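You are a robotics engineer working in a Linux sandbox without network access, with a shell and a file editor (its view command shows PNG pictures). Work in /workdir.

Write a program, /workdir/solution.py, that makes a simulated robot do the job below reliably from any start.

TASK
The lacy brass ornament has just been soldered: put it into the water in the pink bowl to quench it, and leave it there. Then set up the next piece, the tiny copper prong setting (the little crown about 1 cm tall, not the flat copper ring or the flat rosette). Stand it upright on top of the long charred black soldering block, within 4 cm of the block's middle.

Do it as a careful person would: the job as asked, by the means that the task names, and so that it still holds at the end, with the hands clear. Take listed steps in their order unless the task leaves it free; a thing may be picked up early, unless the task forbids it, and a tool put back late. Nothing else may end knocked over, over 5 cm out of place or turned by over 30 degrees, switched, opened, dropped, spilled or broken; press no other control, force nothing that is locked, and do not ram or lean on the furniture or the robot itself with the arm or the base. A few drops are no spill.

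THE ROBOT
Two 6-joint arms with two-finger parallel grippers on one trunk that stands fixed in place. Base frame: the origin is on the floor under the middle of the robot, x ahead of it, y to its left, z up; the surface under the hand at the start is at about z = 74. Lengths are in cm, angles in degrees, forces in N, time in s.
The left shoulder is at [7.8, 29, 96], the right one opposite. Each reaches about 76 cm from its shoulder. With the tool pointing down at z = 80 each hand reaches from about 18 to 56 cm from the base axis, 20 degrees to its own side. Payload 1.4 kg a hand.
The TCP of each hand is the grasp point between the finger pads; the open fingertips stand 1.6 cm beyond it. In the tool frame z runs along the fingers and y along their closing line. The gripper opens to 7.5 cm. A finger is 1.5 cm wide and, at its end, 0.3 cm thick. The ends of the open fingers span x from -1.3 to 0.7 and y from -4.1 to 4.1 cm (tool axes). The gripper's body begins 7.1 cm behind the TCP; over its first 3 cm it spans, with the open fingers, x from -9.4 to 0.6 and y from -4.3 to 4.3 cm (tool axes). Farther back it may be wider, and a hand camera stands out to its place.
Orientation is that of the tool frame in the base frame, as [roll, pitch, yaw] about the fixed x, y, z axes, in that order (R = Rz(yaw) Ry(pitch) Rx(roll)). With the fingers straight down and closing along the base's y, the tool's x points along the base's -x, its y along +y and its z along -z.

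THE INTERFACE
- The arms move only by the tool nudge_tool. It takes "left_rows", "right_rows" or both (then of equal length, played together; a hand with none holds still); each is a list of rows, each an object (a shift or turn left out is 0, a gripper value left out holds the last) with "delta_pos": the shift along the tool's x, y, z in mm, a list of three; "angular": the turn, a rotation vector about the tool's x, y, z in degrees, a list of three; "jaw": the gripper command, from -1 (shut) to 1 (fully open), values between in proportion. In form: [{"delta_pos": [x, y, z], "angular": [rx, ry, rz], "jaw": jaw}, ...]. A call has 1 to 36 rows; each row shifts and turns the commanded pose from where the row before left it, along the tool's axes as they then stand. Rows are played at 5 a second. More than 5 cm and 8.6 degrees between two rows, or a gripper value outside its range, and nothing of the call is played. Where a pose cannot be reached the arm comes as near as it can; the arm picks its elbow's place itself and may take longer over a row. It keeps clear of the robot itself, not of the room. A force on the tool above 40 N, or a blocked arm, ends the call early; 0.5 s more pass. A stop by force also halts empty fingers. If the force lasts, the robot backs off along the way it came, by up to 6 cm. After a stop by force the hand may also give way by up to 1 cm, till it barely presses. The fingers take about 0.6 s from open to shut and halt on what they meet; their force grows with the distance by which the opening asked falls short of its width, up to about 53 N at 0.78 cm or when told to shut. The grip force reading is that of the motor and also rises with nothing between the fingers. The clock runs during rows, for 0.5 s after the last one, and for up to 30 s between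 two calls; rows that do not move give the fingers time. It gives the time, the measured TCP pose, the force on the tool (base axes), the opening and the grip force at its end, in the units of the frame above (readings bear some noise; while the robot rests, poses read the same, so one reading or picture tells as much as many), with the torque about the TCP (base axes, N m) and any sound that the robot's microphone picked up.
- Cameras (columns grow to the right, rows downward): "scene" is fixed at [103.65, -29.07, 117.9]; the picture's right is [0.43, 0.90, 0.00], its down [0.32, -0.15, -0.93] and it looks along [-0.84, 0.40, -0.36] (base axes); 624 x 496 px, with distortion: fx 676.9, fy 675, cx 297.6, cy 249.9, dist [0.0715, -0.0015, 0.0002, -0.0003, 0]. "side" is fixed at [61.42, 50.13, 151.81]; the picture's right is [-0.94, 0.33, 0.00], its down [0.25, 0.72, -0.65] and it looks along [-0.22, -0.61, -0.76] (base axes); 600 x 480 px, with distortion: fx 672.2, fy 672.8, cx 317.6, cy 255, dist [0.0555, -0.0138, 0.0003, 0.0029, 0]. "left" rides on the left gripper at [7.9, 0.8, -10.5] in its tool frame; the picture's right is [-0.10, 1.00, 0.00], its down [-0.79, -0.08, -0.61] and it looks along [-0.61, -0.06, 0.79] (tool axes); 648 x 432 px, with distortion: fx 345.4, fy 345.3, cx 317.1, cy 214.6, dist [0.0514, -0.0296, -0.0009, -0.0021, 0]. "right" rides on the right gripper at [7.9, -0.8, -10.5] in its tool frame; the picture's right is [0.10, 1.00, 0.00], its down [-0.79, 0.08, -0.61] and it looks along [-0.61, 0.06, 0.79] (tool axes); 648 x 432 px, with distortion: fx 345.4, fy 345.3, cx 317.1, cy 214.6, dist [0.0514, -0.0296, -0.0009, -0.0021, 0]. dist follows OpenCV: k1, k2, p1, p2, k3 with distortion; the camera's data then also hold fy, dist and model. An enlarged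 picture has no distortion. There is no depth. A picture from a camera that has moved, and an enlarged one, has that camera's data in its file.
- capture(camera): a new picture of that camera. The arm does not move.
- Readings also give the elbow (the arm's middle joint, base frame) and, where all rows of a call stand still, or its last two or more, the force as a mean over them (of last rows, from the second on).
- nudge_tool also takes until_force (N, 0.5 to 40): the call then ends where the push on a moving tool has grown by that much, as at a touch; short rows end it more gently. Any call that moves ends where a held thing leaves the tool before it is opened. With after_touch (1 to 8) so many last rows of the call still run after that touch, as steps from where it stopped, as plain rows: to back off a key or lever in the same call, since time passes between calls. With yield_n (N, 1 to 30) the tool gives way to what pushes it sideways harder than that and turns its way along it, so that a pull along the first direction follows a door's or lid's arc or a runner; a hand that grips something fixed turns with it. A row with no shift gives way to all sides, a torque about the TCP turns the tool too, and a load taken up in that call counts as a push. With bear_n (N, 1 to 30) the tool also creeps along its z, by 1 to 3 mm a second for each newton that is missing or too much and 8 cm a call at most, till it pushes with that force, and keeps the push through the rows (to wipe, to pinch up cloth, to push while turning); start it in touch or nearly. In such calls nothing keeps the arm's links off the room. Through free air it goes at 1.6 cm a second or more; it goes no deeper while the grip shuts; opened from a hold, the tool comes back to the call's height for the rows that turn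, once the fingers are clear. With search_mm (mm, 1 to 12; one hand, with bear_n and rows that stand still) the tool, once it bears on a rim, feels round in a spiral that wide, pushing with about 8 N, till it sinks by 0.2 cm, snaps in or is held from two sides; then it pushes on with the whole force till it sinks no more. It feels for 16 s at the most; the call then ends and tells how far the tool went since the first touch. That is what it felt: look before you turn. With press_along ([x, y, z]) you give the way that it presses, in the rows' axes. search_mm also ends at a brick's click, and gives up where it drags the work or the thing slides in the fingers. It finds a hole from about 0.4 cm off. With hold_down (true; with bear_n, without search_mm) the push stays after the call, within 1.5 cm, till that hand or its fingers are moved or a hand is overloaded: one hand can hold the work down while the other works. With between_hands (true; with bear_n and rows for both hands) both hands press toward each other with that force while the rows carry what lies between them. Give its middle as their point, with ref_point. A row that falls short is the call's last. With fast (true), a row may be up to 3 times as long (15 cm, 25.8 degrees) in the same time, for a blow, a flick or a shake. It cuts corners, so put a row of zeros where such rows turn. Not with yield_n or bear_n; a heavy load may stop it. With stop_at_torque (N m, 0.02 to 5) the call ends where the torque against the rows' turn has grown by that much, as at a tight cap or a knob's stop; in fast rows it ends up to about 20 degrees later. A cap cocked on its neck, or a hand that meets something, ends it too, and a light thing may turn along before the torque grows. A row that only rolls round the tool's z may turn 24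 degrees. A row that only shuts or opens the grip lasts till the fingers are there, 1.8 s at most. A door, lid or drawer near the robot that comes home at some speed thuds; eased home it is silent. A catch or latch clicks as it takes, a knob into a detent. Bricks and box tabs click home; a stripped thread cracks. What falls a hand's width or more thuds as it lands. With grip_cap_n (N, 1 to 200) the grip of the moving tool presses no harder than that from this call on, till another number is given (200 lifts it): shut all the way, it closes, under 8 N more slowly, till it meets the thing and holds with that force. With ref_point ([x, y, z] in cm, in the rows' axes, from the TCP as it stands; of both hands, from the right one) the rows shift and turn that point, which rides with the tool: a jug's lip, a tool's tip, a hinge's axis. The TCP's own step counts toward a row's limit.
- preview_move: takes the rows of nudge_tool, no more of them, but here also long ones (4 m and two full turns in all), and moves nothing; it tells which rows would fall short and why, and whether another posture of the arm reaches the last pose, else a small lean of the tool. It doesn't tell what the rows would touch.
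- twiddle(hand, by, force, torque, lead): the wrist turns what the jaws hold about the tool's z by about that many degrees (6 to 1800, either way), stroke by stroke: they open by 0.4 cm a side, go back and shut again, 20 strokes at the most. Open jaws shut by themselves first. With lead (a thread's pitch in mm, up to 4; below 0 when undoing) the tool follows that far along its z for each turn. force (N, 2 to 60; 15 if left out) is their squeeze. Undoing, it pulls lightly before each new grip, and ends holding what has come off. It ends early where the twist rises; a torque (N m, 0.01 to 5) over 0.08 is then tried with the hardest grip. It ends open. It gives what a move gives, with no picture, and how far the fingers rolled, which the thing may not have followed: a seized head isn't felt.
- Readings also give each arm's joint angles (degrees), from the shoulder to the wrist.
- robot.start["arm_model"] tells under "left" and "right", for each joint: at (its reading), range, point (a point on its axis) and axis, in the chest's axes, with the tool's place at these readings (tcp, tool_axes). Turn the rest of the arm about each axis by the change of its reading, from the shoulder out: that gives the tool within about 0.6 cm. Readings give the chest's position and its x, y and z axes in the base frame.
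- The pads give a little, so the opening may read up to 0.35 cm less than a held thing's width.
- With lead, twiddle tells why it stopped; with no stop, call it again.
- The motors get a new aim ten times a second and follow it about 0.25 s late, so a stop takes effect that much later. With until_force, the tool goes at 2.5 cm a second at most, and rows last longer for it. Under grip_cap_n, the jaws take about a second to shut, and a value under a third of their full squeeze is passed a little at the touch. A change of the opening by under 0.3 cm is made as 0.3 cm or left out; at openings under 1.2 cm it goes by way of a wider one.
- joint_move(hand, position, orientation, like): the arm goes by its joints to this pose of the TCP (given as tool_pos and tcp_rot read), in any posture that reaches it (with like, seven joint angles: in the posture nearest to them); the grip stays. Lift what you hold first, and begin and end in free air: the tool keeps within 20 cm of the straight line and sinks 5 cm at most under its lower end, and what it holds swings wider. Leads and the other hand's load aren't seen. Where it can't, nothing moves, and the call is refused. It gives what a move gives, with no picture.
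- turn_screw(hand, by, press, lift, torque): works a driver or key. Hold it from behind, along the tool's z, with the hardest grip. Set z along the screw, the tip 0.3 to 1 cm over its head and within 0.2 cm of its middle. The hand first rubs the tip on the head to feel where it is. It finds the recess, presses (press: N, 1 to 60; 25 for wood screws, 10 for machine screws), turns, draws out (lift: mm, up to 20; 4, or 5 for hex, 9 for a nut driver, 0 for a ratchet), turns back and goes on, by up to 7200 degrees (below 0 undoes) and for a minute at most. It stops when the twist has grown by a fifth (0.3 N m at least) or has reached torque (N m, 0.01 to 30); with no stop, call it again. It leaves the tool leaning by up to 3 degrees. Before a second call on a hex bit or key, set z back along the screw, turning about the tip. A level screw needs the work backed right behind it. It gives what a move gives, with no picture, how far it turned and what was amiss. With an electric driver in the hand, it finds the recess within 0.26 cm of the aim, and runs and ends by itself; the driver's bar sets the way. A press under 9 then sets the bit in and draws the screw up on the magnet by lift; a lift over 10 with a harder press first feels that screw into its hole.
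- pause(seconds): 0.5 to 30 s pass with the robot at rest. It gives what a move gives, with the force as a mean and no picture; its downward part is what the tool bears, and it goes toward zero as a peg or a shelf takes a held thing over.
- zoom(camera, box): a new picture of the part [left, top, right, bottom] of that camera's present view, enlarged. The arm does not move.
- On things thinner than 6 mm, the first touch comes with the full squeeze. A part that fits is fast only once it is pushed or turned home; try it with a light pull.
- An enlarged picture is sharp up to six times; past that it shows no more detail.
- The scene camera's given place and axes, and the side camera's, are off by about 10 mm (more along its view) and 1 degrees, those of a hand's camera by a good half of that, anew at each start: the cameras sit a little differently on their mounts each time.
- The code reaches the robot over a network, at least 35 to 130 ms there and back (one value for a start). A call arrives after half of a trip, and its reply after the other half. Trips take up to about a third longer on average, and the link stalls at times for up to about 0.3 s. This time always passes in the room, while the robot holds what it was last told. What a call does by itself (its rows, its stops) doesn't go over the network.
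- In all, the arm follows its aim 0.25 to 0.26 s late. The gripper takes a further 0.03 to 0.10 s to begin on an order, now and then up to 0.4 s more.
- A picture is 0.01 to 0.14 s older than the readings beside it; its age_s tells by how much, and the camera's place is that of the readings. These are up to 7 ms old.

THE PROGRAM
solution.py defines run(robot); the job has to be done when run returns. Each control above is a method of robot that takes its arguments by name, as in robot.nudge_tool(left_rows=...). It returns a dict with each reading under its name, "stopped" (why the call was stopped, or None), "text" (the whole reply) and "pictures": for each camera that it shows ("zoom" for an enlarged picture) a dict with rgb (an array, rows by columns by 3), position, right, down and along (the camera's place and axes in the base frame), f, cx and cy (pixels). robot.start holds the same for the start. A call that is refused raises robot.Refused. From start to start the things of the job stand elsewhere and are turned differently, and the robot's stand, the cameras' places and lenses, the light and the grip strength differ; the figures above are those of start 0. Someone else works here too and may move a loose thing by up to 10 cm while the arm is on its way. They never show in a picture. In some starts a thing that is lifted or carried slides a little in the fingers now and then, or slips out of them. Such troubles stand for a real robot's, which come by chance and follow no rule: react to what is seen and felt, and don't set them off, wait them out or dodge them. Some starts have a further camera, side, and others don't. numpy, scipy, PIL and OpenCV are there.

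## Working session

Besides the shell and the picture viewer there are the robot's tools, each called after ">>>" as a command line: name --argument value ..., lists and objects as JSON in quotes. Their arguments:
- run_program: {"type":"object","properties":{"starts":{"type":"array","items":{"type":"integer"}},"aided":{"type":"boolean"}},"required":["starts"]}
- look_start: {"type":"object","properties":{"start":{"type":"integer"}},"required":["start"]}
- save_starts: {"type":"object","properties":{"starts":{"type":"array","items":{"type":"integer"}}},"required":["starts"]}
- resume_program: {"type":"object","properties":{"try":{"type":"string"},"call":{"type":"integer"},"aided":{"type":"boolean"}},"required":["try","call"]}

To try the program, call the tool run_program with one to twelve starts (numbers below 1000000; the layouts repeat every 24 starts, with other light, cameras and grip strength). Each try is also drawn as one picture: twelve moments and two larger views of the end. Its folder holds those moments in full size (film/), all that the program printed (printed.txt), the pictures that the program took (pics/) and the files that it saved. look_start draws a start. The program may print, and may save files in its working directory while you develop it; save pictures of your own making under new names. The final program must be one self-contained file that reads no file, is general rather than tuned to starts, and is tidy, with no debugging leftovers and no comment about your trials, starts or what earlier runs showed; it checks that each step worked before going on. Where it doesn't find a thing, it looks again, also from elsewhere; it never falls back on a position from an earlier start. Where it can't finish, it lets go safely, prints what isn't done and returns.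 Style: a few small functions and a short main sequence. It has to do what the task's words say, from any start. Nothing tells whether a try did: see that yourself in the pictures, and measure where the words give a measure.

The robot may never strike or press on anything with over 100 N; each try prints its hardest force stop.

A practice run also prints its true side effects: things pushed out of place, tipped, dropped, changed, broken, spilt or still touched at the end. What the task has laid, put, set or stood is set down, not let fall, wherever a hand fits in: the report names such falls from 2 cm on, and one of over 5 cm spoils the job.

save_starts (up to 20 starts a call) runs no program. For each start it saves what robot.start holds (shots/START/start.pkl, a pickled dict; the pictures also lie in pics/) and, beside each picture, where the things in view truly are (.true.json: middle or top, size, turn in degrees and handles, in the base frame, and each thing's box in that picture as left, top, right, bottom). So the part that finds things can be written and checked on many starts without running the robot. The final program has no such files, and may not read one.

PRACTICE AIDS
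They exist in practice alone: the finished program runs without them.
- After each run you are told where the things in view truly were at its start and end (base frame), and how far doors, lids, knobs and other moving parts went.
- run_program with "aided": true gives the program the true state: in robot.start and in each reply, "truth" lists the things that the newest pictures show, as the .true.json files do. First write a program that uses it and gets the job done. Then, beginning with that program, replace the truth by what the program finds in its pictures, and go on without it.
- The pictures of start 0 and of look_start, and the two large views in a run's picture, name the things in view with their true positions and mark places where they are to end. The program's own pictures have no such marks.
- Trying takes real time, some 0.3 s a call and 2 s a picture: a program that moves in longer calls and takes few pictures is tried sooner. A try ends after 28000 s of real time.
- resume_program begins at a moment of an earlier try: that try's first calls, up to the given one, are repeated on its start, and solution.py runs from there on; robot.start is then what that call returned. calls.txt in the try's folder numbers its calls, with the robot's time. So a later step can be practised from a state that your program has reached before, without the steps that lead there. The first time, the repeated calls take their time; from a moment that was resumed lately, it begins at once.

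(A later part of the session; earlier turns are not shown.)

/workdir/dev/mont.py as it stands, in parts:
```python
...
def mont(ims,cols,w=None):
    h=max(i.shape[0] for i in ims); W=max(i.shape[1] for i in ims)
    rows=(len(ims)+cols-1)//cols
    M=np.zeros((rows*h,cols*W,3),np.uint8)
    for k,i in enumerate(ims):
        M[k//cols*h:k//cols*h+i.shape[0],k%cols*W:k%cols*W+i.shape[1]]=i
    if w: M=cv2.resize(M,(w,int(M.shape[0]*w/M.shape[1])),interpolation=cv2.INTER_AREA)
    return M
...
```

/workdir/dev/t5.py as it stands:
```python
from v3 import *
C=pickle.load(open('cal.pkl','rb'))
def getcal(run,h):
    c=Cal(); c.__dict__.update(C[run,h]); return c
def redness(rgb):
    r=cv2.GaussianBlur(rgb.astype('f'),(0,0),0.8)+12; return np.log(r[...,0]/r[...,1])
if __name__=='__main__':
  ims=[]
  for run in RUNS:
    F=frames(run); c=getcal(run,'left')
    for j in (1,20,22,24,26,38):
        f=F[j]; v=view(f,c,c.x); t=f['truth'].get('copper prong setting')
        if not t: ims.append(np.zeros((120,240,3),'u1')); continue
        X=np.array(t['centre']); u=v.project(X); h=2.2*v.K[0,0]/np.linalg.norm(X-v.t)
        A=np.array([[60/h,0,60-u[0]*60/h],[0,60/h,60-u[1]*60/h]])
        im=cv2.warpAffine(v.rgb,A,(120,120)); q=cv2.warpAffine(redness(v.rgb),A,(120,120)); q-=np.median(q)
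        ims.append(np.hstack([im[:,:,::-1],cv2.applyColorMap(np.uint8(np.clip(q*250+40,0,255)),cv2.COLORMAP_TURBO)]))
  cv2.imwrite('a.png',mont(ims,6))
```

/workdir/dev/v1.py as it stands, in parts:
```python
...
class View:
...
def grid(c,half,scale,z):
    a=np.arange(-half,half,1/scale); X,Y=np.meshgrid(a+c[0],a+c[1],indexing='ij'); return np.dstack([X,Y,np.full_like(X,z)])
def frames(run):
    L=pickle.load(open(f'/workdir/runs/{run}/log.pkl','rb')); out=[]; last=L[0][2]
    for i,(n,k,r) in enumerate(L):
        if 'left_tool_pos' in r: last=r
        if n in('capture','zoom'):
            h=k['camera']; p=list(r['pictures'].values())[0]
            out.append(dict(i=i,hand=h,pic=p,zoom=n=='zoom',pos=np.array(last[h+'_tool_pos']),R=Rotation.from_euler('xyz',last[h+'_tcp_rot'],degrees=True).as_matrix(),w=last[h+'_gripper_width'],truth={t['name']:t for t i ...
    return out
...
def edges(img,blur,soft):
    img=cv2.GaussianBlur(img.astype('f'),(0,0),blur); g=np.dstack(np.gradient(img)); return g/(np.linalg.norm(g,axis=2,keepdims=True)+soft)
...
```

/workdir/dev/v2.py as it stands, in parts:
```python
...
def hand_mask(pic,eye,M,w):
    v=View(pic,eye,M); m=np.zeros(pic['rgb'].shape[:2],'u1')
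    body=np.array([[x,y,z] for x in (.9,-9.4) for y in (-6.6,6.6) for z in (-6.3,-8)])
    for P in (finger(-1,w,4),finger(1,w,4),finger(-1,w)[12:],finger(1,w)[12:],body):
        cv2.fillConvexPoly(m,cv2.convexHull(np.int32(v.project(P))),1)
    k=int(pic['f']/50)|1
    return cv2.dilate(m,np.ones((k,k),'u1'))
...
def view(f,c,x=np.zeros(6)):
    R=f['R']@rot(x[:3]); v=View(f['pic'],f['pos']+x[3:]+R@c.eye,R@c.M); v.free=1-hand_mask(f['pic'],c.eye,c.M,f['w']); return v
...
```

View /workdir/dev/a.png

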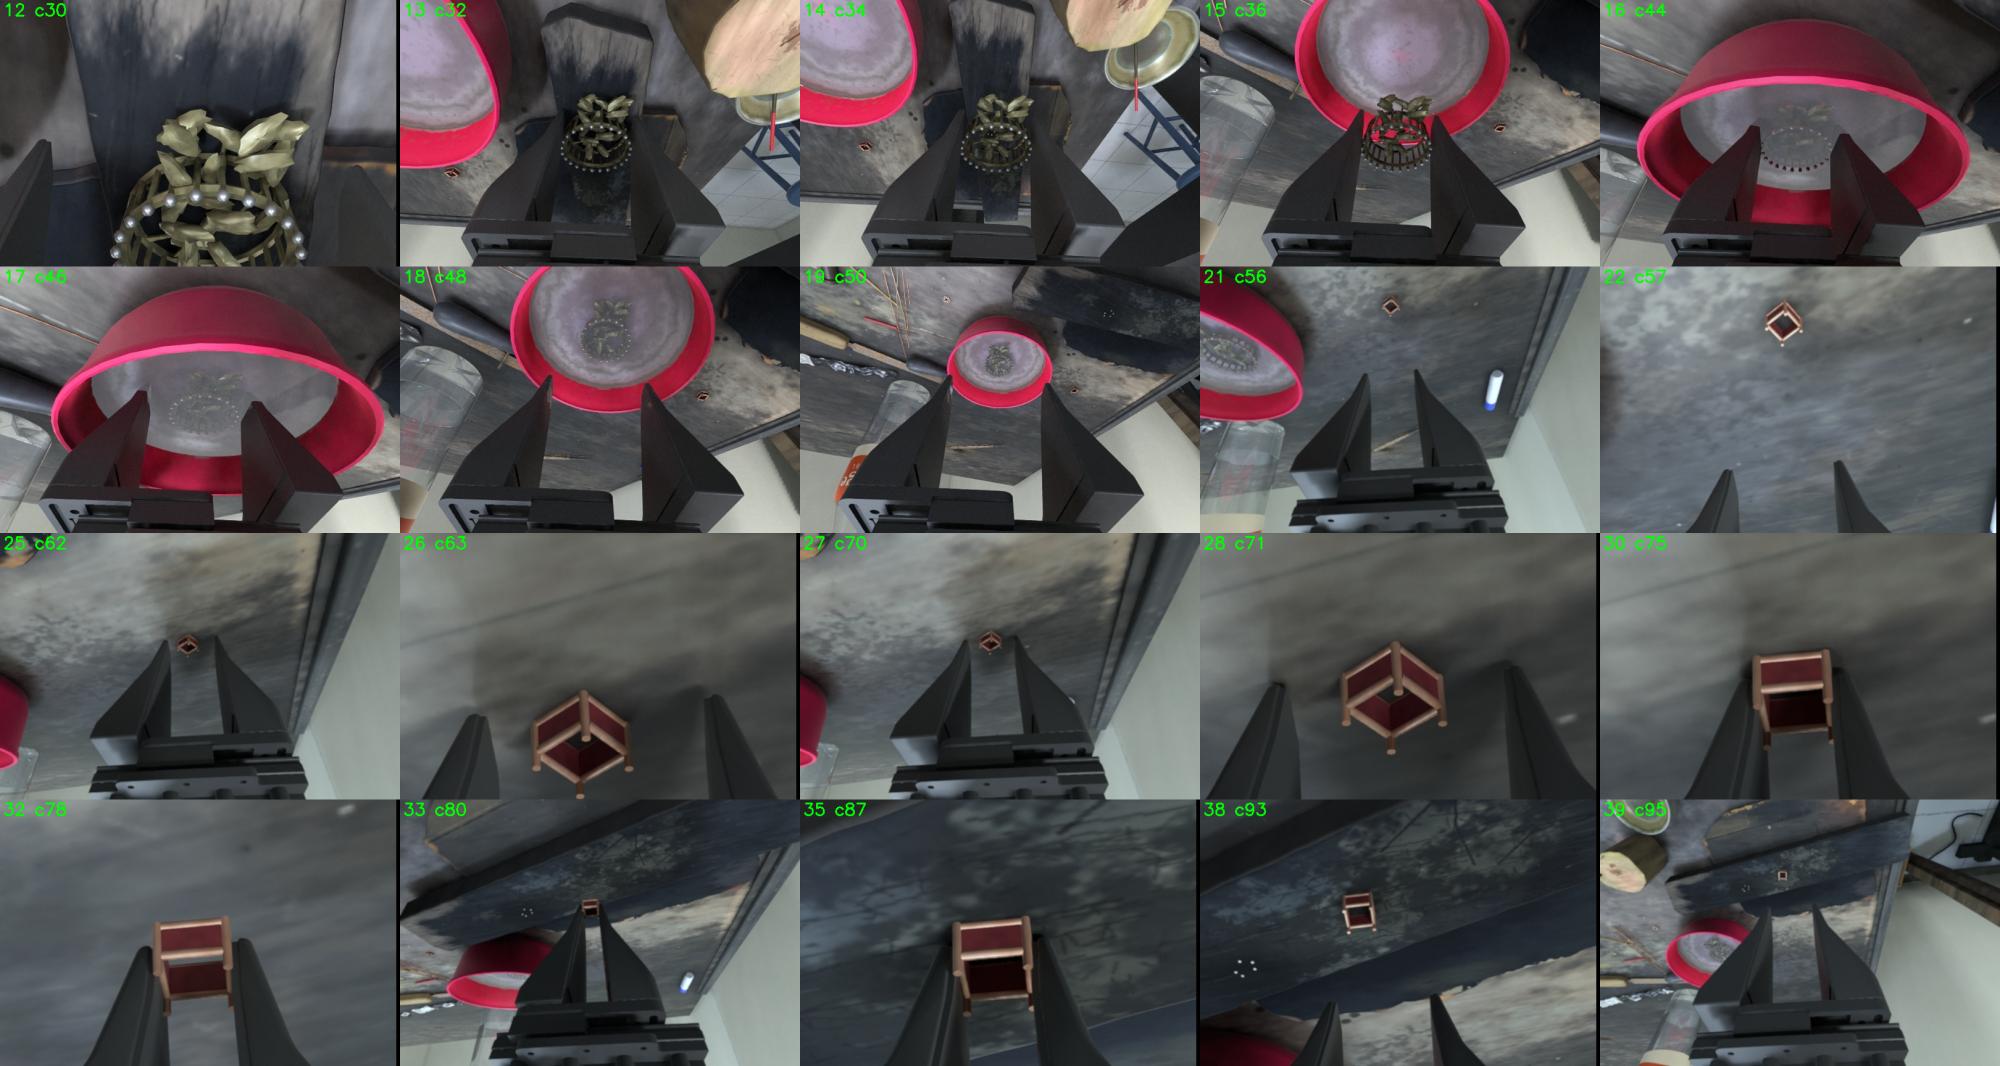

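```bash
cd /workdir/dev && cat > t6.py <<'EOF'
from t5 import *
ims=[]
for run in RUNS:
    F=frames(run); c=getcal(run,'left')
    for j in (0,3):
        f=F[j]; v=view(f,c,c.x+c.own[j]); G=grid([44,4],26,9,77.4); T=v.top(v.rgb,G); T=np.uint8(255*(T/255.)**.6)*v.top(v.free,G)[...,None]
        T=np.ascontiguousarray(T[:,:,::-1])
        t=f['truth'].get('charred soldering block')
        if t: p=(np.array(t['centre'][:2])-G[0,0,:2])*9; cv2.circle(T,(int(p[1]),int(p[0])),3,(0,255,0),-1)
        ims.append(T)
cv2.imwrite('a.png',mont(ims[:12],4))
EOF
python3 t6.py
```

```text
(no output)
```

View /workdir/dev/a.png

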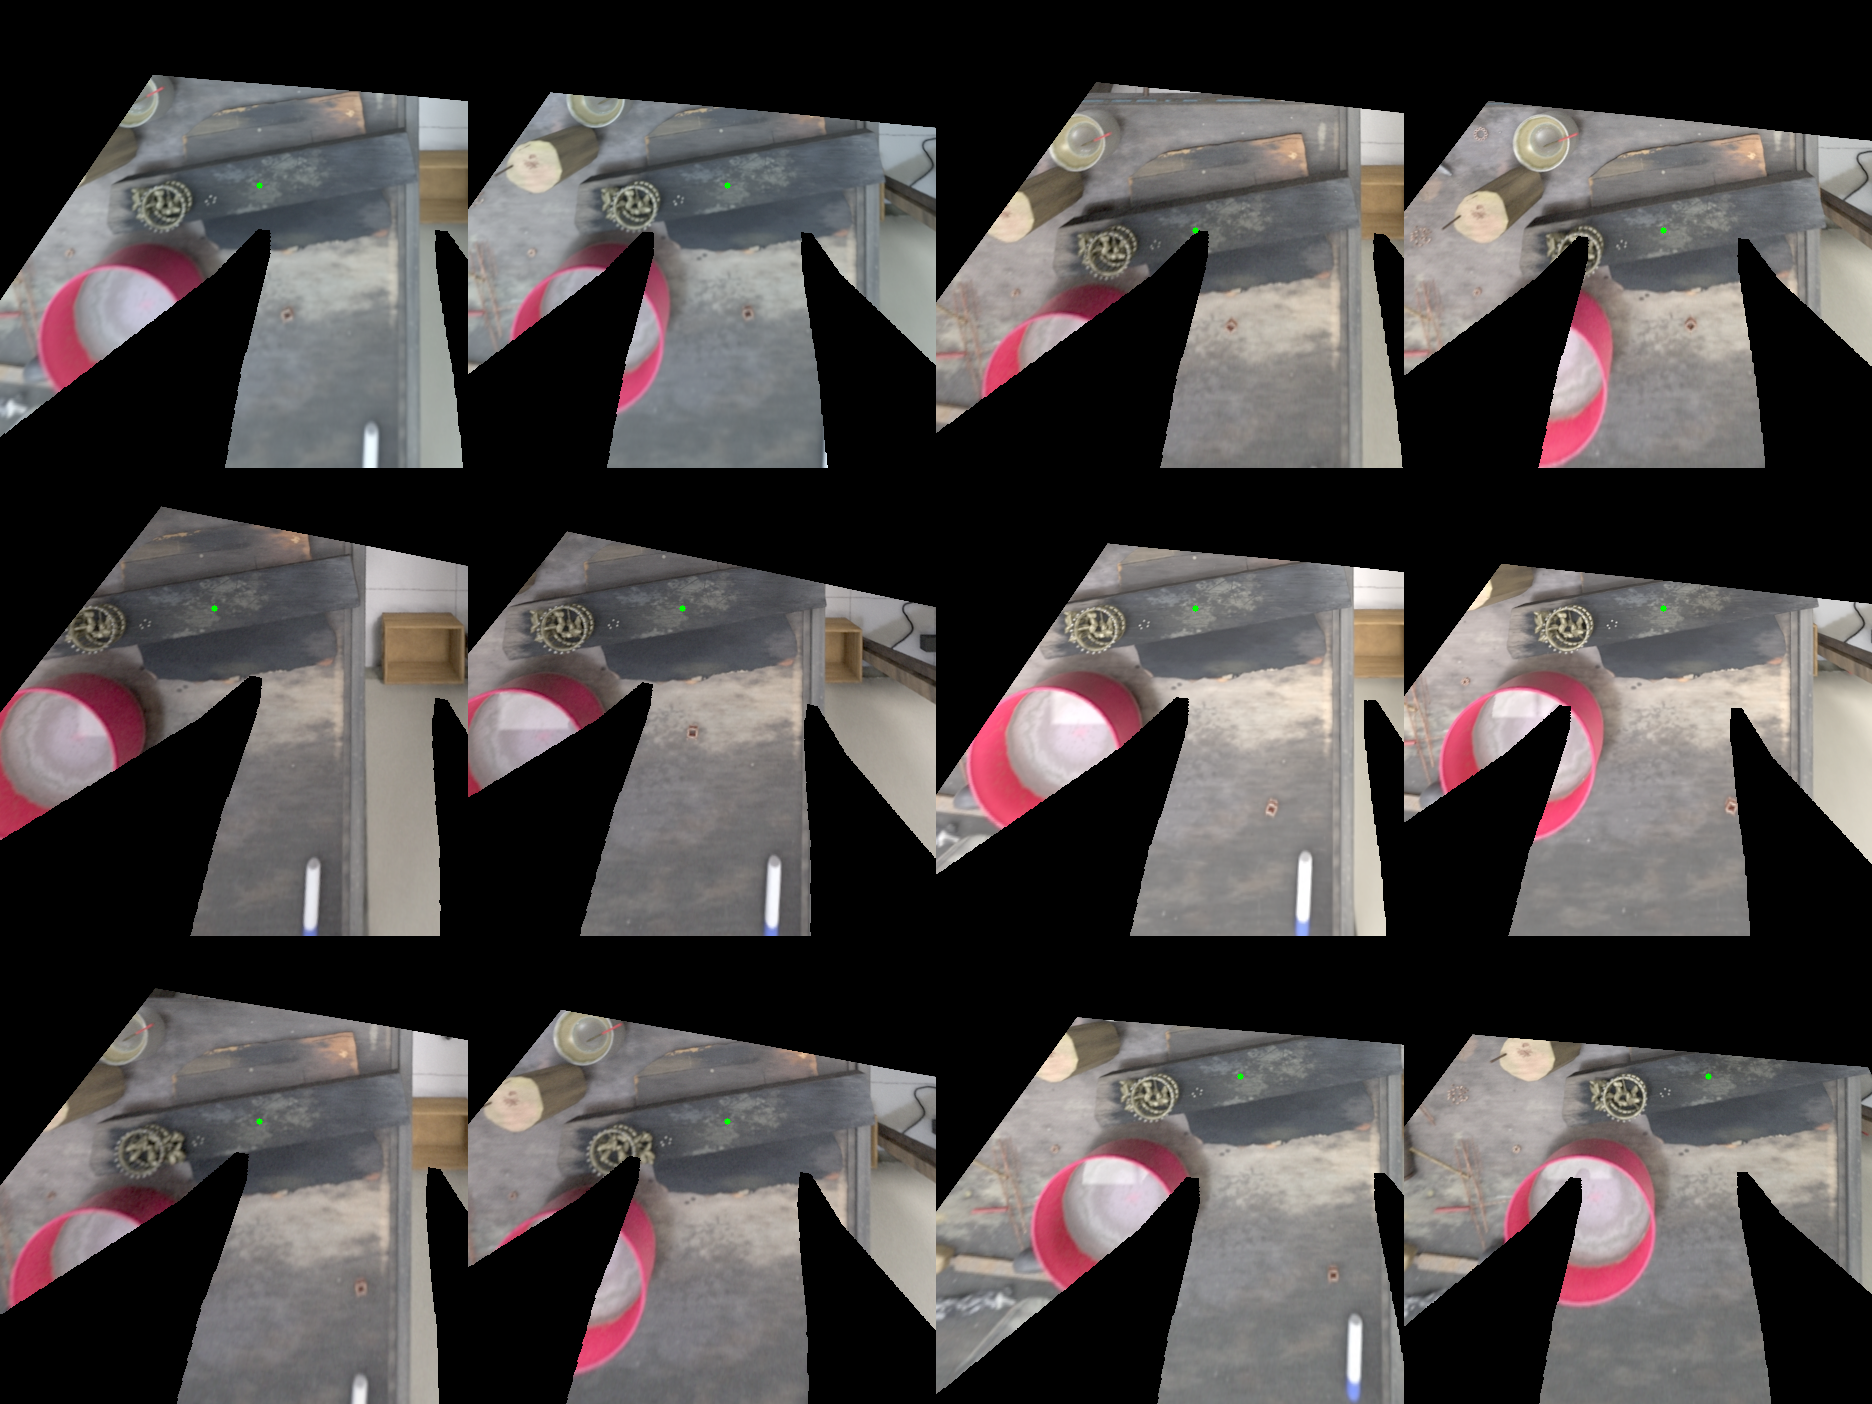

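```bash
cd /workdir/dev && cat > t7.py <<'EOF'
from t5 import *
ims=[]
for run in RUNS:
    F=frames(run); c=getcal(run,'right')
    for j in (7,8,10,11):
        f=F[j]; v=view(f,c,c.x); t=f['truth'].get('brass filigree ornament')
        if not t: ims.append(np.zeros((330,330,3),'u1')); continue
        G=grid(t['centre'],5.5,30,79.0); T=v.top(v.rgb,G); T=np.uint8(255*(T/255.)**.7)
        ims.append(np.ascontiguousarray(T[:,:,::-1]))
cv2.imwrite('a.png',mont(ims[:24],6))
EOF
python3 t7.py
```

```text
(no output)
```

View /workdir/dev/a.png

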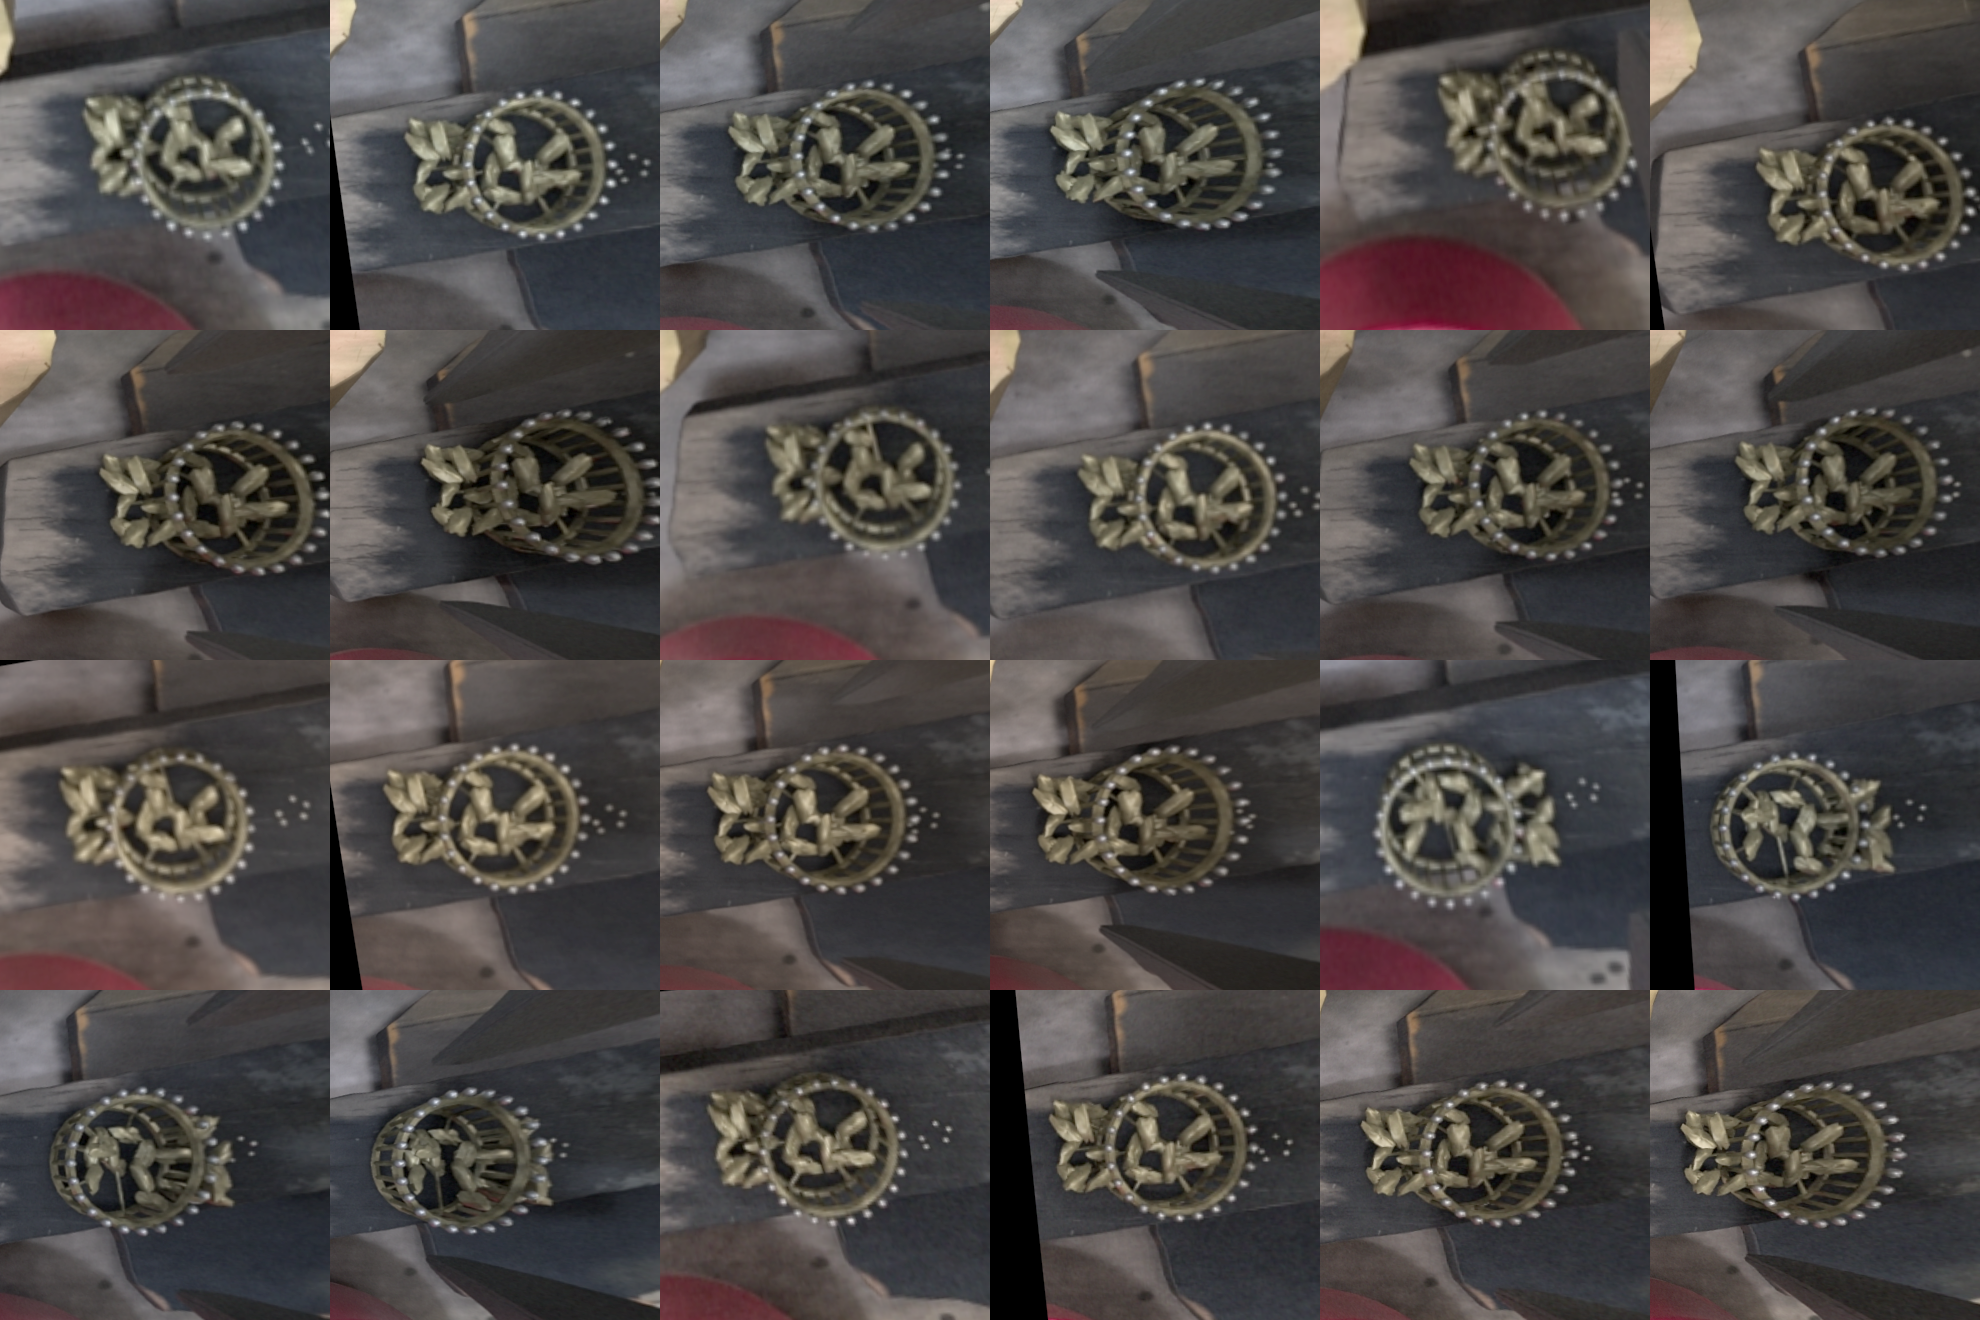

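```bash
cd /workdir/dev && cat > t8.py <<'EOF'
from t5 import *
def dog(a,s): return cv2.GaussianBlur(a,(0,0),s)-cv2.GaussianBlur(a,(0,0),2*s)
def brassiness(v):
    l=np.log(cv2.GaussianBlur(v.rgb.astype('f'),(0,0),.7)+12); l-=np.median(l[v.free>0],0); return l
ims=[]
for run in RUNS:
    F=frames(run); c=getcal(run,'right')
    for j in (8,):
        f=F[j]; v=view(f,c,c.x); t=f['truth'].get('brass filigree ornament')
        G=grid(t['centre'],5.5,30,79.0); l=v.top(brassiness(v),G)
        d=dog(l[...,2],2.2)
        best=[]
        yy,xx=np.mgrid[-90:91,-90:91]/30; rr=np.hypot(xx,yy); th=np.arctan2(yy,xx)
        for N in (24,26,28,30):
          b=(0,)
          for r in np.arange(2.1,2.7,.06):
            k=np.exp(-((rr-r)/.1)**2); k/=k.sum()
            m=np.hypot(cv2.filter2D(d,-1,(k*np.cos(N*th)).astype('f')),cv2.filter2D(d,-1,(k*np.sin(N*th)).astype('f')))
            b=max(b,(round(float(m.max()),3),round(r,2),N))
          best.append(b)
        print(run,best)
        ims+= [np.ascontiguousarray(v.top(v.rgb,G)[:,:,::-1]),cv2.applyColorMap(np.uint8(np.clip(d*600+60,0,255)),cv2.COLORMAP_TURBO),cv2.applyColorMap(np.uint8(np.clip((l[...,1]-l[...,2])*400+60,0,255)),cv2.COLORMAP_TURBO)]
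cv2.imwrite('a.png',mont(ims[:18],6))
EOF
python3 t8.py
```

```text
005_start0 [(0.096, np.float64(2.4), 24), (0.063, np.float64(2.58), 26), (0.049, np.float64(2.7), 28), (0.028, np.float64(2.7), 30)]
006_start2 [(0.067, np.float64(2.46), 24), (0.069, np.float64(2.64), 26), (0.05, np.float64(2.7), 28), (0.034, np.float64(2.64), 30)]
006_start7 [(0.087, np.float64(2.4), 24), (0.066, np.float64(2.52), 26), (0.046, np.float64(2.7), 28), (0.026, np.float64(2.7), 30)]
006_start10 [(0.095, np.float64(2.4), 24), (0.055, np.float64(2.52), 26), (0.045, np.float64(2.7), 28), (0.029, np.float64(2.7), 30)]
006_start14 [(0.093, np.float64(2.4), 24), (0.051, np.float64(2.52), 26), (0.039, np.float64(2.7), 28), (0.023, np.float64(2.7), 30)]
006_start15 [(0.098, np.float64(2.4), 24), (0.06, np.float64(2.58), 26), (0.042, np.float64(2.7), 28), (0.034, np.float64(2.7), 30)]
006_start23 [(0.106, np.float64(2.34), 24), (0.053, np.float64(2.52), 26), (0.039, np.float64(2.7), 28), (0.022, np.float64(2.7), 30)]
```

View /workdir/dev/a.png

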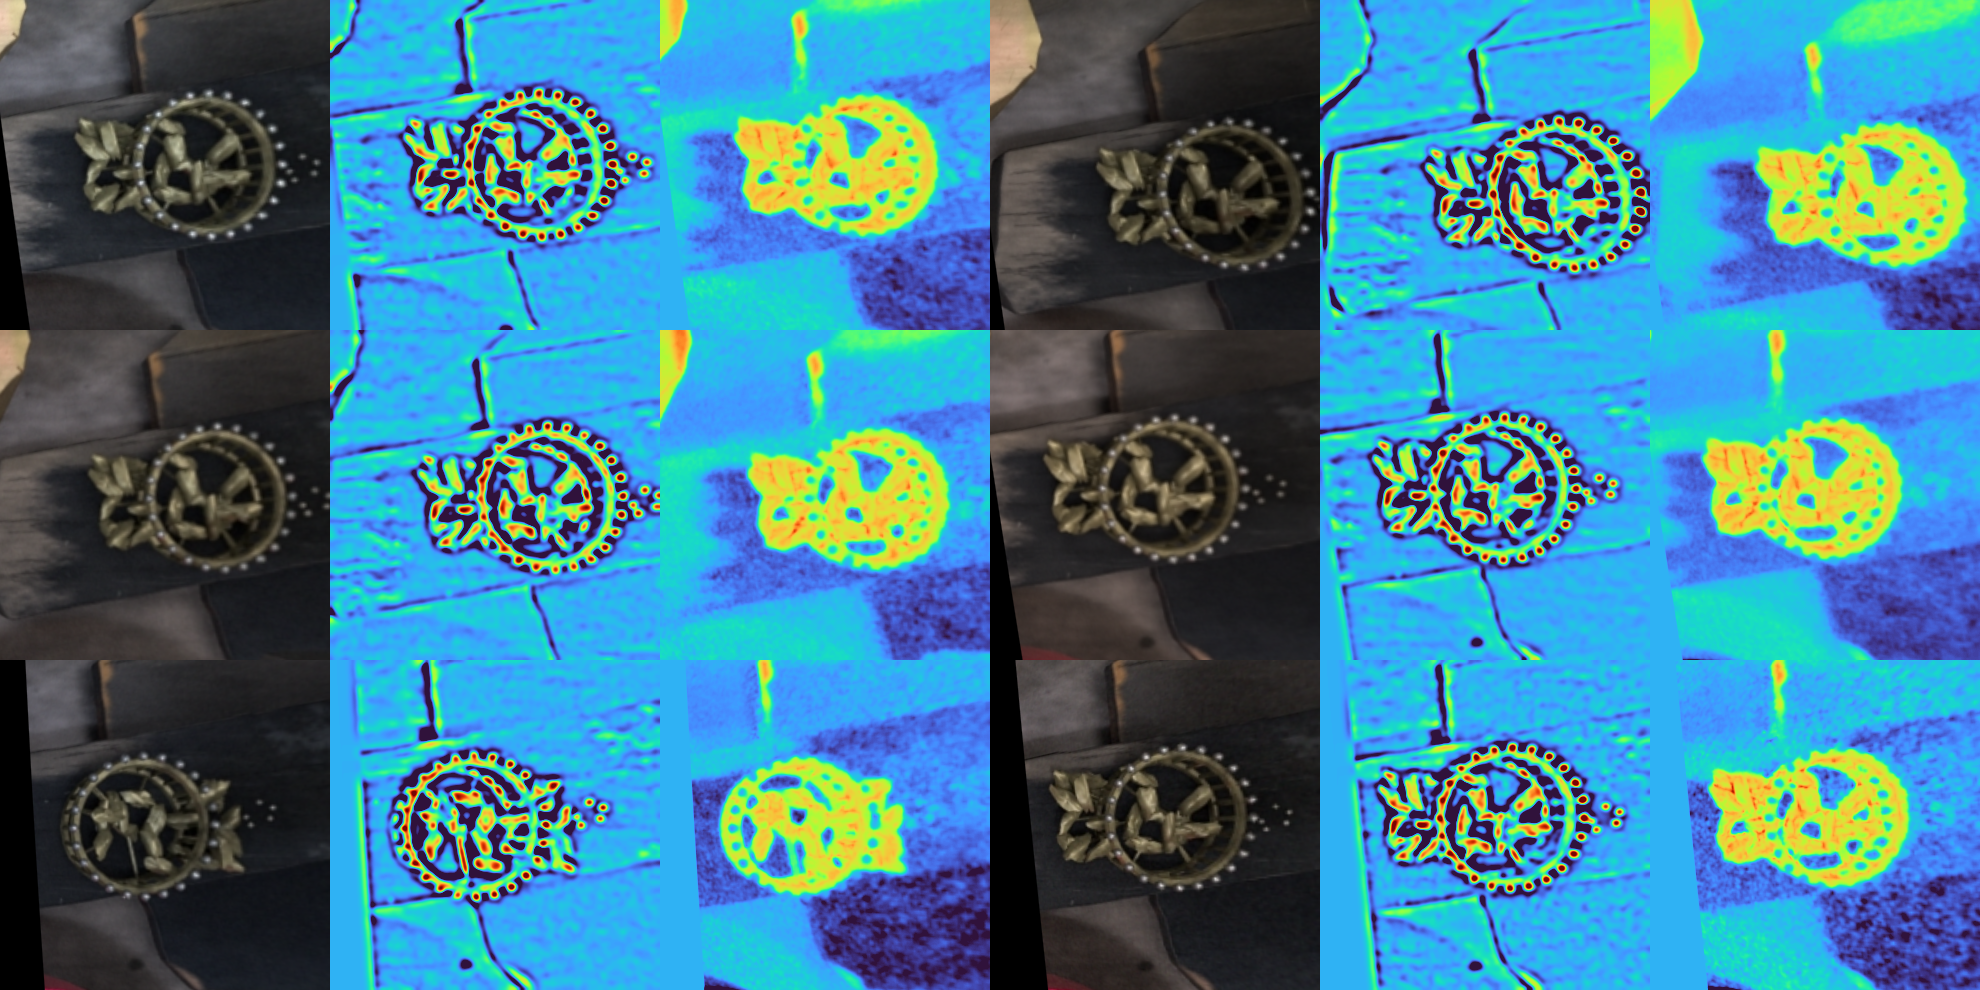

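```bash
cd /workdir/dev && cat > v5.py <<'EOF'
from t5 import *
from scipy.optimize import minimize
from scipy.ndimage import map_coordinates
def blur(a,s): return cv2.GaussianBlur(a,(0,0),s)
def dog(a,s): return blur(a,s)-blur(a,2*s)
def logc(v):
    l=np.log(blur(v.rgb.astype('f'),.7)+12); return l-np.median(l[v.free>0],0)
def ring(v,G,feat,radius,N,width):
    px=G[1,0,0]-G[0,0,0]; n=int(1.3*radius/px); x,y=np.mgrid[-n:n+1,-n:n+1]*px; best=(-1,)
    for s in np.arange(.85,1.18,.03):
        k=np.exp(-((np.hypot(x,y)-s*radius)/width)**2); k=k/k.sum()*np.exp(1j*N*np.arctan2(y,x))
        m=cv2.filter2D(feat,-1,k.real.astype('f'))+1j*cv2.filter2D(feat,-1,k.imag.astype('f')); i=np.unravel_index(abs(m).argmax(),m.shape)
        if abs(m[i])>best[0]: best=abs(m[i]),v.t+(G[i]-v.t)/s,np.angle(m[i])/max(N,1)
    return best
def fit_beads(v,X,r=2.3):
    G=grid(X,5.5,20,X[2]); l=v.top(logc(v),G); feat=dog(1.5*l[...,2]-.8*l[...,1],1.5)*v.top(v.free,G)
    s,c,ph=ring(v,G,feat,r,24,.1)
    a=ph+np.arange(24)*np.pi/12; P=r*np.c_[np.cos(a),np.sin(a),0*a]
    def val(p):
        Y=c+p[:3]+P@rot(p[3:]/r).T; H=v.t+(Y-v.t)*((X[2]-v.t[2])/(Y[:,2:]-v.t[2])); return map_coordinates(feat,((H-G[0,0])[:,:2]*20).T,order=1)
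    o=minimize(lambda p:-val(p).mean(),np.zeros(6),method='Nelder-Mead',options=dict(initial_simplex=np.vstack([np.zeros(6),.15*np.eye(6)]),xatol=.003))
    return s,-o.fun,np.percentile(val(o.x),15),c+o.x[:3],rot(o.x[3:]/r)[:,2]
def view2(f,c):
    b=np.array([6,30 if f['hand']=='left' else -30]); w=f['pos']+f['R']@[-4.3,0,-16.65]; d=w[:2]-b
    A=rot([0,0,np.arctan2(d[1],d[0])]); R=A@rot(c.lean)@A.T@f['R']; v=View(f['pic'],f['pos']+c.x[3:]+R@c.eye,R@c.M); v.free=1-hand_mask(f['pic'],c.eye,c.M,f['w']); return v
if __name__=='__main__':
  for run in RUNS:
    F=frames(run); c=getcal(run,'right')
    f=F[5]; d=f['pos'][:2]+(f['R']@[-4.3,0,-16.65])[:2]-[6,-30]; A=rot([0,0,np.arctan2(d[1],d[0])]); c.lean=A.T@f['R']@c.x[:3]
    print(run,'lean',np.degrees(c.lean),c.x[3:])
    for j in (5,7,8,9,10,11,13):
        f=F[j]; t=f['truth'].get('brass filigree ornament')
        if not t: continue
        out=[]
        for v in (view(f,c,c.x),view2(f,c)):
            t0=time.time(); s,s2,lo,X,n=fit_beads(v,np.r_[t['centre'][:2],79.0]); out+=[X-np.r_[t['centre'][:2],79],np.degrees(n[:2]).round(1)]
        print('  ',j,np.array([s,s2,lo]),*out,round(time.time()-t0,2))
EOF
python3 v5.py
```

```text
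005_start0 lean [-1.06  1.3   1.91] [0.   0.   0.08]
   5 [0.06 0.23 0.19] [-0.13  0.93  0.8 ] [-0.5 -0.4] [-0.13  0.93  0.8 ] [-0.5 -0.4] 0.09
   7 [0.05 0.19 0.16] [-0.49  1.2   0.86] [ 0.1 -1.4] [-0.33  1.03  0.83] [-0.6 -0.4] 0.09
   8 [0.07 0.28 0.24] [0.01 1.08 0.68] [-2.1 -0.7] [-0.26  0.94  0.72] [-0.2 -0.3] 0.09
   9 [0.08 0.31 0.28] [-0.16  1.05  0.58] [-1.7 -0.6] [-0.33  0.99  0.58] [-0.  -0.5] 0.09
   10 [0.08 0.32 0.27] [-0.26  1.05  0.53] [-1.6 -1.2] [-0.35  0.99  0.56] [-0.1 -0.5] 0.09
   11 [0.09 0.35 0.29] [-0.33  0.95  0.47] [-2. -1.] [-0.33  0.98  0.44] [-0.  -0.4] 0.09
   13 [0.07 0.25 0.03] [-0.29  1.08  0.38] [-1.8 -2. ] [-0.3   1.19  0.27] [ 0.2 -1.7] 0.08
006_start2 lean [-2.78  5.33  0.9 ] [-0.    0.    0.04]
   5 [0.05 0.18 0.15] [-0.55  1.48  1.07] [-1.4  1.1] [-0.55  1.48  1.07] [-1.4  1.1] 0.09
   7 [0.03 0.14 0.  ] [-1.22  2.37  0.81] [ 0.5 -1.1] [-0.92  1.85  1.19] [-0.1  0.4] 0.11
   8 [0.08 0.3  0.26] [0.86 1.96 1.17] [-7.6 -0.1] [-0.16  1.84  1.02] [-1.3  0.2] 0.08
   9 [0.09 0.34 0.3 ] [0.64 1.83 1.15] [ 1.1 -2.1] [-0.17  1.96  0.87] [-1.  -0.6] 0.1
   10 [0.1  0.36 0.31] [0.26 2.12 0.71] [ 0.1 -1.3] [-0.27  2.01  0.72] [-0.8 -0.5] 0.09
   11 [0.1  0.36 0.3 ] [-0.12  2.33  0.49] [-2.   0.5] [-0.31  2.05  0.6 ] [-1.3 -0.7] 0.08
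   13 [0.09 0.32 0.23] [-0.57  2.12  0.51] [-1.4 -1. ] [-0.2   2.03  0.61] [-0.9 -0.7] 0.09
006_start7 lean [-0.18  3.07  1.4 ] [-0.    0.    0.14]
   5 [0.06 0.21 0.13] [-0.13  1.38  0.97] [-0.1 -0.1] [-0.13  1.38  0.97] [-0.1 -0.1] 0.09
   7 [0.05 0.18 0.15] [-0.63  1.89  0.9 ] [ 0.3 -1.5] [-0.5  1.6  0.9] [ 0.3 -0. ] 0.09
   8 [0.07 0.25 0.21] [0.11 1.51 0.72] [-3.3  0.4] [-0.31  1.62  0.76] [-0.1 -0.5] 0.09
   9 [0.08 0.29 0.26] [-0.08  1.54  0.58] [-3.5  0.4] [-0.35  1.62  0.62] [-0.7 -0.2] 0.09
   10 [0.08 0.31 0.28] [-0.3   1.67  0.52] [-3.8  0.2] [-0.42  1.62  0.67] [-1.2 -0.1] 0.08
   11 [0.08 0.35 0.29] [-0.42  1.64  0.42] [-4.   0.4] [-0.4   1.59  0.52] [-0.9 -0.2] 0.08
   13 [0.06 0.27 0.09] [-0.52  1.7   0.4 ] [-4.6 -0.4] [-0.49  1.67  0.45] [-1.2 -0.8] 0.09
006_start10 lean [-1.04 -1.63  1.99] [ 0.    0.   -0.06]
   5 [0.06 0.21 0.08] [0.02 0.44 0.41] [-0.3 -0.4] [0.02 0.44 0.41] [-0.3 -0.4] 0.09
   7 [0.06 0.2  0.15] [-0.16  0.39  0.68] [-0.2 -0. ] [-0.08  0.47  0.55] [-0.2 -0.3] 0.09
   8 [0.07 0.26 0.24] [-0.21  0.34  0.54] [ 0.6 -0.6] [0.05 0.11 0.53] [-1.4  0.6] 0.09
   9 [0.08 0.3  0.27] [-0.23  0.33  0.41] [ 0.4 -0.6] [-0.08  0.22  0.37] [-0.7  0.6] 0.09
   10 [0.09 0.33 0.3 ] [-0.18  0.29  0.37] [ 0.6 -0.8] [-0.1   0.25  0.3 ] [-1.2  0.3] 0.09
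   11 [0.09 0.35 0.3 ] [-0.15  0.3   0.26] [ 0.7 -0.9] [-0.15  0.32  0.23] [-0.9  0.4] 0.08
   13 [0.09 0.35 0.29] [0.01 0.37 0.22] [ 1.  -1.3] [-0.01  0.37  0.22] [-1.   0.1] 0.08
006_start14 lean [ 0.32 -1.85 -2.3 ] [-0.   -0.   -0.06]
   5 [0.06 0.23 0.18] [-0.   -1.22  0.42] [-0.7 -0.1] [-0.   -1.22  0.42] [-0.7 -0.1] 0.09
   7 [0.05 0.19 0.14] [-0.03 -1.28  0.48] [-0.9  0.2] [-0.12 -1.01  0.5 ] [-0.5 -0.5] 0.09
   8 [0.08 0.26 0.22] [ 0.04 -0.84  0.32] [ 1.7 -1.2] [ 0.36 -0.92  0.36] [-0.3 -0.7] 0.08
   9 [0.08 0.28 0.25] [ 0.11 -0.86  0.25] [ 1.2 -1.2] [ 0.31 -0.96  0.35] [-0.7 -0.5] 0.08
   10 [0.08 0.32 0.28] [ 0.21 -0.92  0.21] [ 1.1 -1.3] [ 0.31 -1.01  0.31] [-0.8 -0.4] 0.08
   11 [0.08 0.34 0.29] [ 0.21 -0.92  0.12] [ 1.  -1.4] [ 0.21 -0.91  0.12] [-1.1 -1.1] 0.08
   13 [0.05 0.22 0.  ] [ 0.28 -1.    0.1 ] [ 1.1 -1.8] [ 0.28 -1.04  0.14] [-0.8 -1. ] 0.08
006_start15 lean [-1.62 -2.57 -0.25] [-0.    0.   -0.14]
   5 [0.07 0.25 0.18] [-0.08  0.54  0.01] [-0.2 -1.1] [-0.08  0.54  0.01] [-0.2 -1.1] 0.08
   7 [0.07 0.26 0.2 ] [-0.25  0.11  0.46] [ 0.4 -0.1] [-0.23  0.33  0.7 ] [ 0.8 -1. ] 0.08
   8 [0.08 0.3  0.28] [-0.23  0.67  0.32] [ 1.5 -2.8] [0.11 0.32 0.26] [-0.3 -0.7] 0.09
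   9 [0.08 0.33 0.29] [-0.11  0.48  0.15] [ 1.9 -3. ] [0.09 0.26 0.12] [-0.2 -0.5] 0.09
   10 [0.08 0.34 0.3 ] [-0.05  0.38  0.1 ] [ 1.9 -3.2] [0.06 0.29 0.03] [-0.4 -1.1] 0.08
   11 [0.09 0.36 0.31] [-0.01  0.3   0.01] [ 1.8 -3.2] [-0.    0.28 -0.02] [-0.3 -1.2] 0.08
   13 [0.06 0.25 0.  ] [-0.04  0.32 -0.02] [ 2.  -3.6] [-0.04  0.37 -0.09] [ 0.1 -2. ] 0.09
006_start23 lean [-0.7   0.49  3.97] [ 0.    0.   -0.07]
   5 [0.03 0.11 0.  ] [-0.9  -0.15  0.8 ] [0.7 0.6] [-0.9  -0.15  0.8 ] [0.7 0.6] 0.08
   7 [0.06 0.19 0.14] [-0.98  0.03  0.54] [0.3 0.2] [-0.9  -0.19  0.57] [-0.4  1.5] 0.09
   8 [0.08 0.27 0.22] [-1.01 -0.08  0.49] [ 0.1 -0. ] [-0.96 -0.19  0.44] [0.2 0.2] 0.08
   9 [0.09 0.32 0.28] [-1.06 -0.    0.36] [ 0.3 -0.3] [-1.01 -0.06  0.3 ] [-1.1  0.3] 0.08
   10 [0.1  0.36 0.32] [-1.04 -0.04  0.27] [-0.2 -0.3] [-1.03 -0.08  0.28] [-0.5  0.5] 0.08
   11 [0.11 0.4  0.36] [-1.06  0.01  0.2 ] [-0.3 -0.6] [-1.06  0.01  0.19] [-0.5  0.1] 0.08
   13 [0.07 0.27 0.  ] [-1.13  0.    0.22] [-0.4 -0.6] [-1.1   0.01  0.19] [-1.1  0. ] 0.08
```

```bash
cd /workdir/dev && cat > v6.py <<'EOF'
from v5 import *
def getc(run,h):
    F=frames(run); c=getcal(run,h); f=F[1 if h=='left' else 5]; d=f['pos'][:2]+(f['R']@[-4.3,0,-16.65])[:2]-[6,30 if h=='left' else -30]; A=rot([0,0,np.arctan2(d[1],d[0])]); c.lean=A.T@f['R']@c.x[:3]; return F,c
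def corr(a,k): return cv2.filter2D(a.astype('f'),-1,k.astype('f'),borderType=cv2.BORDER_CONSTANT)
def find_block(V,W=6.0,L=35.,wd=.15):
    G=grid([42,5],32,5,77.4); z=0;n=0;dark=0
    for v in V:
        g=v.top(logc(v).mean(2),G); ok=cv2.erode(v.top(v.free,G),np.ones((7,7),'u1')); e=edges(g,1,.02); z=z+ok*(e[...,0]+1j*e[...,1])**2; n=n+ok; dark=dark+ok*np.clip(-g,-.3,.3)
    z=z/np.maximum(n,1); dark=dark/np.maximum(n,1); x,y=np.mgrid[-95:96,-95:96]/5; best=(-1,); S=np.zeros(z.shape)
    for a in np.radians(np.arange(0,180,1.5)):
        u,w=abs(x*np.cos(a)+y*np.sin(a)),abs(y*np.cos(a)-x*np.sin(a))
        side=np.exp(-((w-W/2)/.3)**2)*(u<L/2); end=np.exp(-((u-L/2)/.6)**2)*(w<W/2); inside=(u<L/2)&(w<W/2)
        s=corr((z*np.exp(-2j*a)).real,.4*end/end.sum()-side/side.sum())+wd*corr(dark,inside/inside.sum())/.3
        i=np.unravel_index(s.argmax(),s.shape); S=np.maximum(S,s)
        if s[i]>best[0]: best=s[i],G[i],np.degrees(a)
    far=np.linalg.norm(G-best[1],axis=2)>3
    return best,S[far].max(),z,dark,S
if __name__=='__main__':
  ims=[]
  for run in RUNS:
    F,c=getc(run,'left'); V=[]
    for j in range(4): V.append(view(F[j],c,c.x+c.own[j]))
    t=F[0]['truth']['charred soldering block']; t0=time.time(); b,s2,z,dark,S=find_block(V); print(run,round(b[0],2),round(s2,2),b[1]-t['centre'],b[2],round(time.time()-t0,1))
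    ims+=[cv2.applyColorMap(np.uint8(np.clip(a,0,1)*255),cv2.COLORMAP_TURBO) for a in (abs(z),dark*1.6+.5,S/S.max())]
  cv2.imwrite('a.png',mont(ims[:18],6))
EOF
python3 v6.py
```

```text
005_start0 0.62 0.53 [-0.2 -0.   1.3] 100.50000000000001 1.6
006_start2 0.62 0.61 [-6.  -0.8  1.3] 100.50000000000001 1.6
006_start7 0.63 0.53 [-0.4 -0.8  1.3] 100.50000000000001 1.6
006_start10 0.56 0.47 [-0.4 -0.   1.3] 99.0 1.7
006_start14 0.6 0.51 [ 0.2 -1.2  1.3] 100.50000000000001 1.5
006_start15 0.45 0.45 [-0.8  3.2  1.3] 102.0 1.6
006_start23 0.67 0.52 [-0.2 -0.   1.3] 99.0 1.6
```

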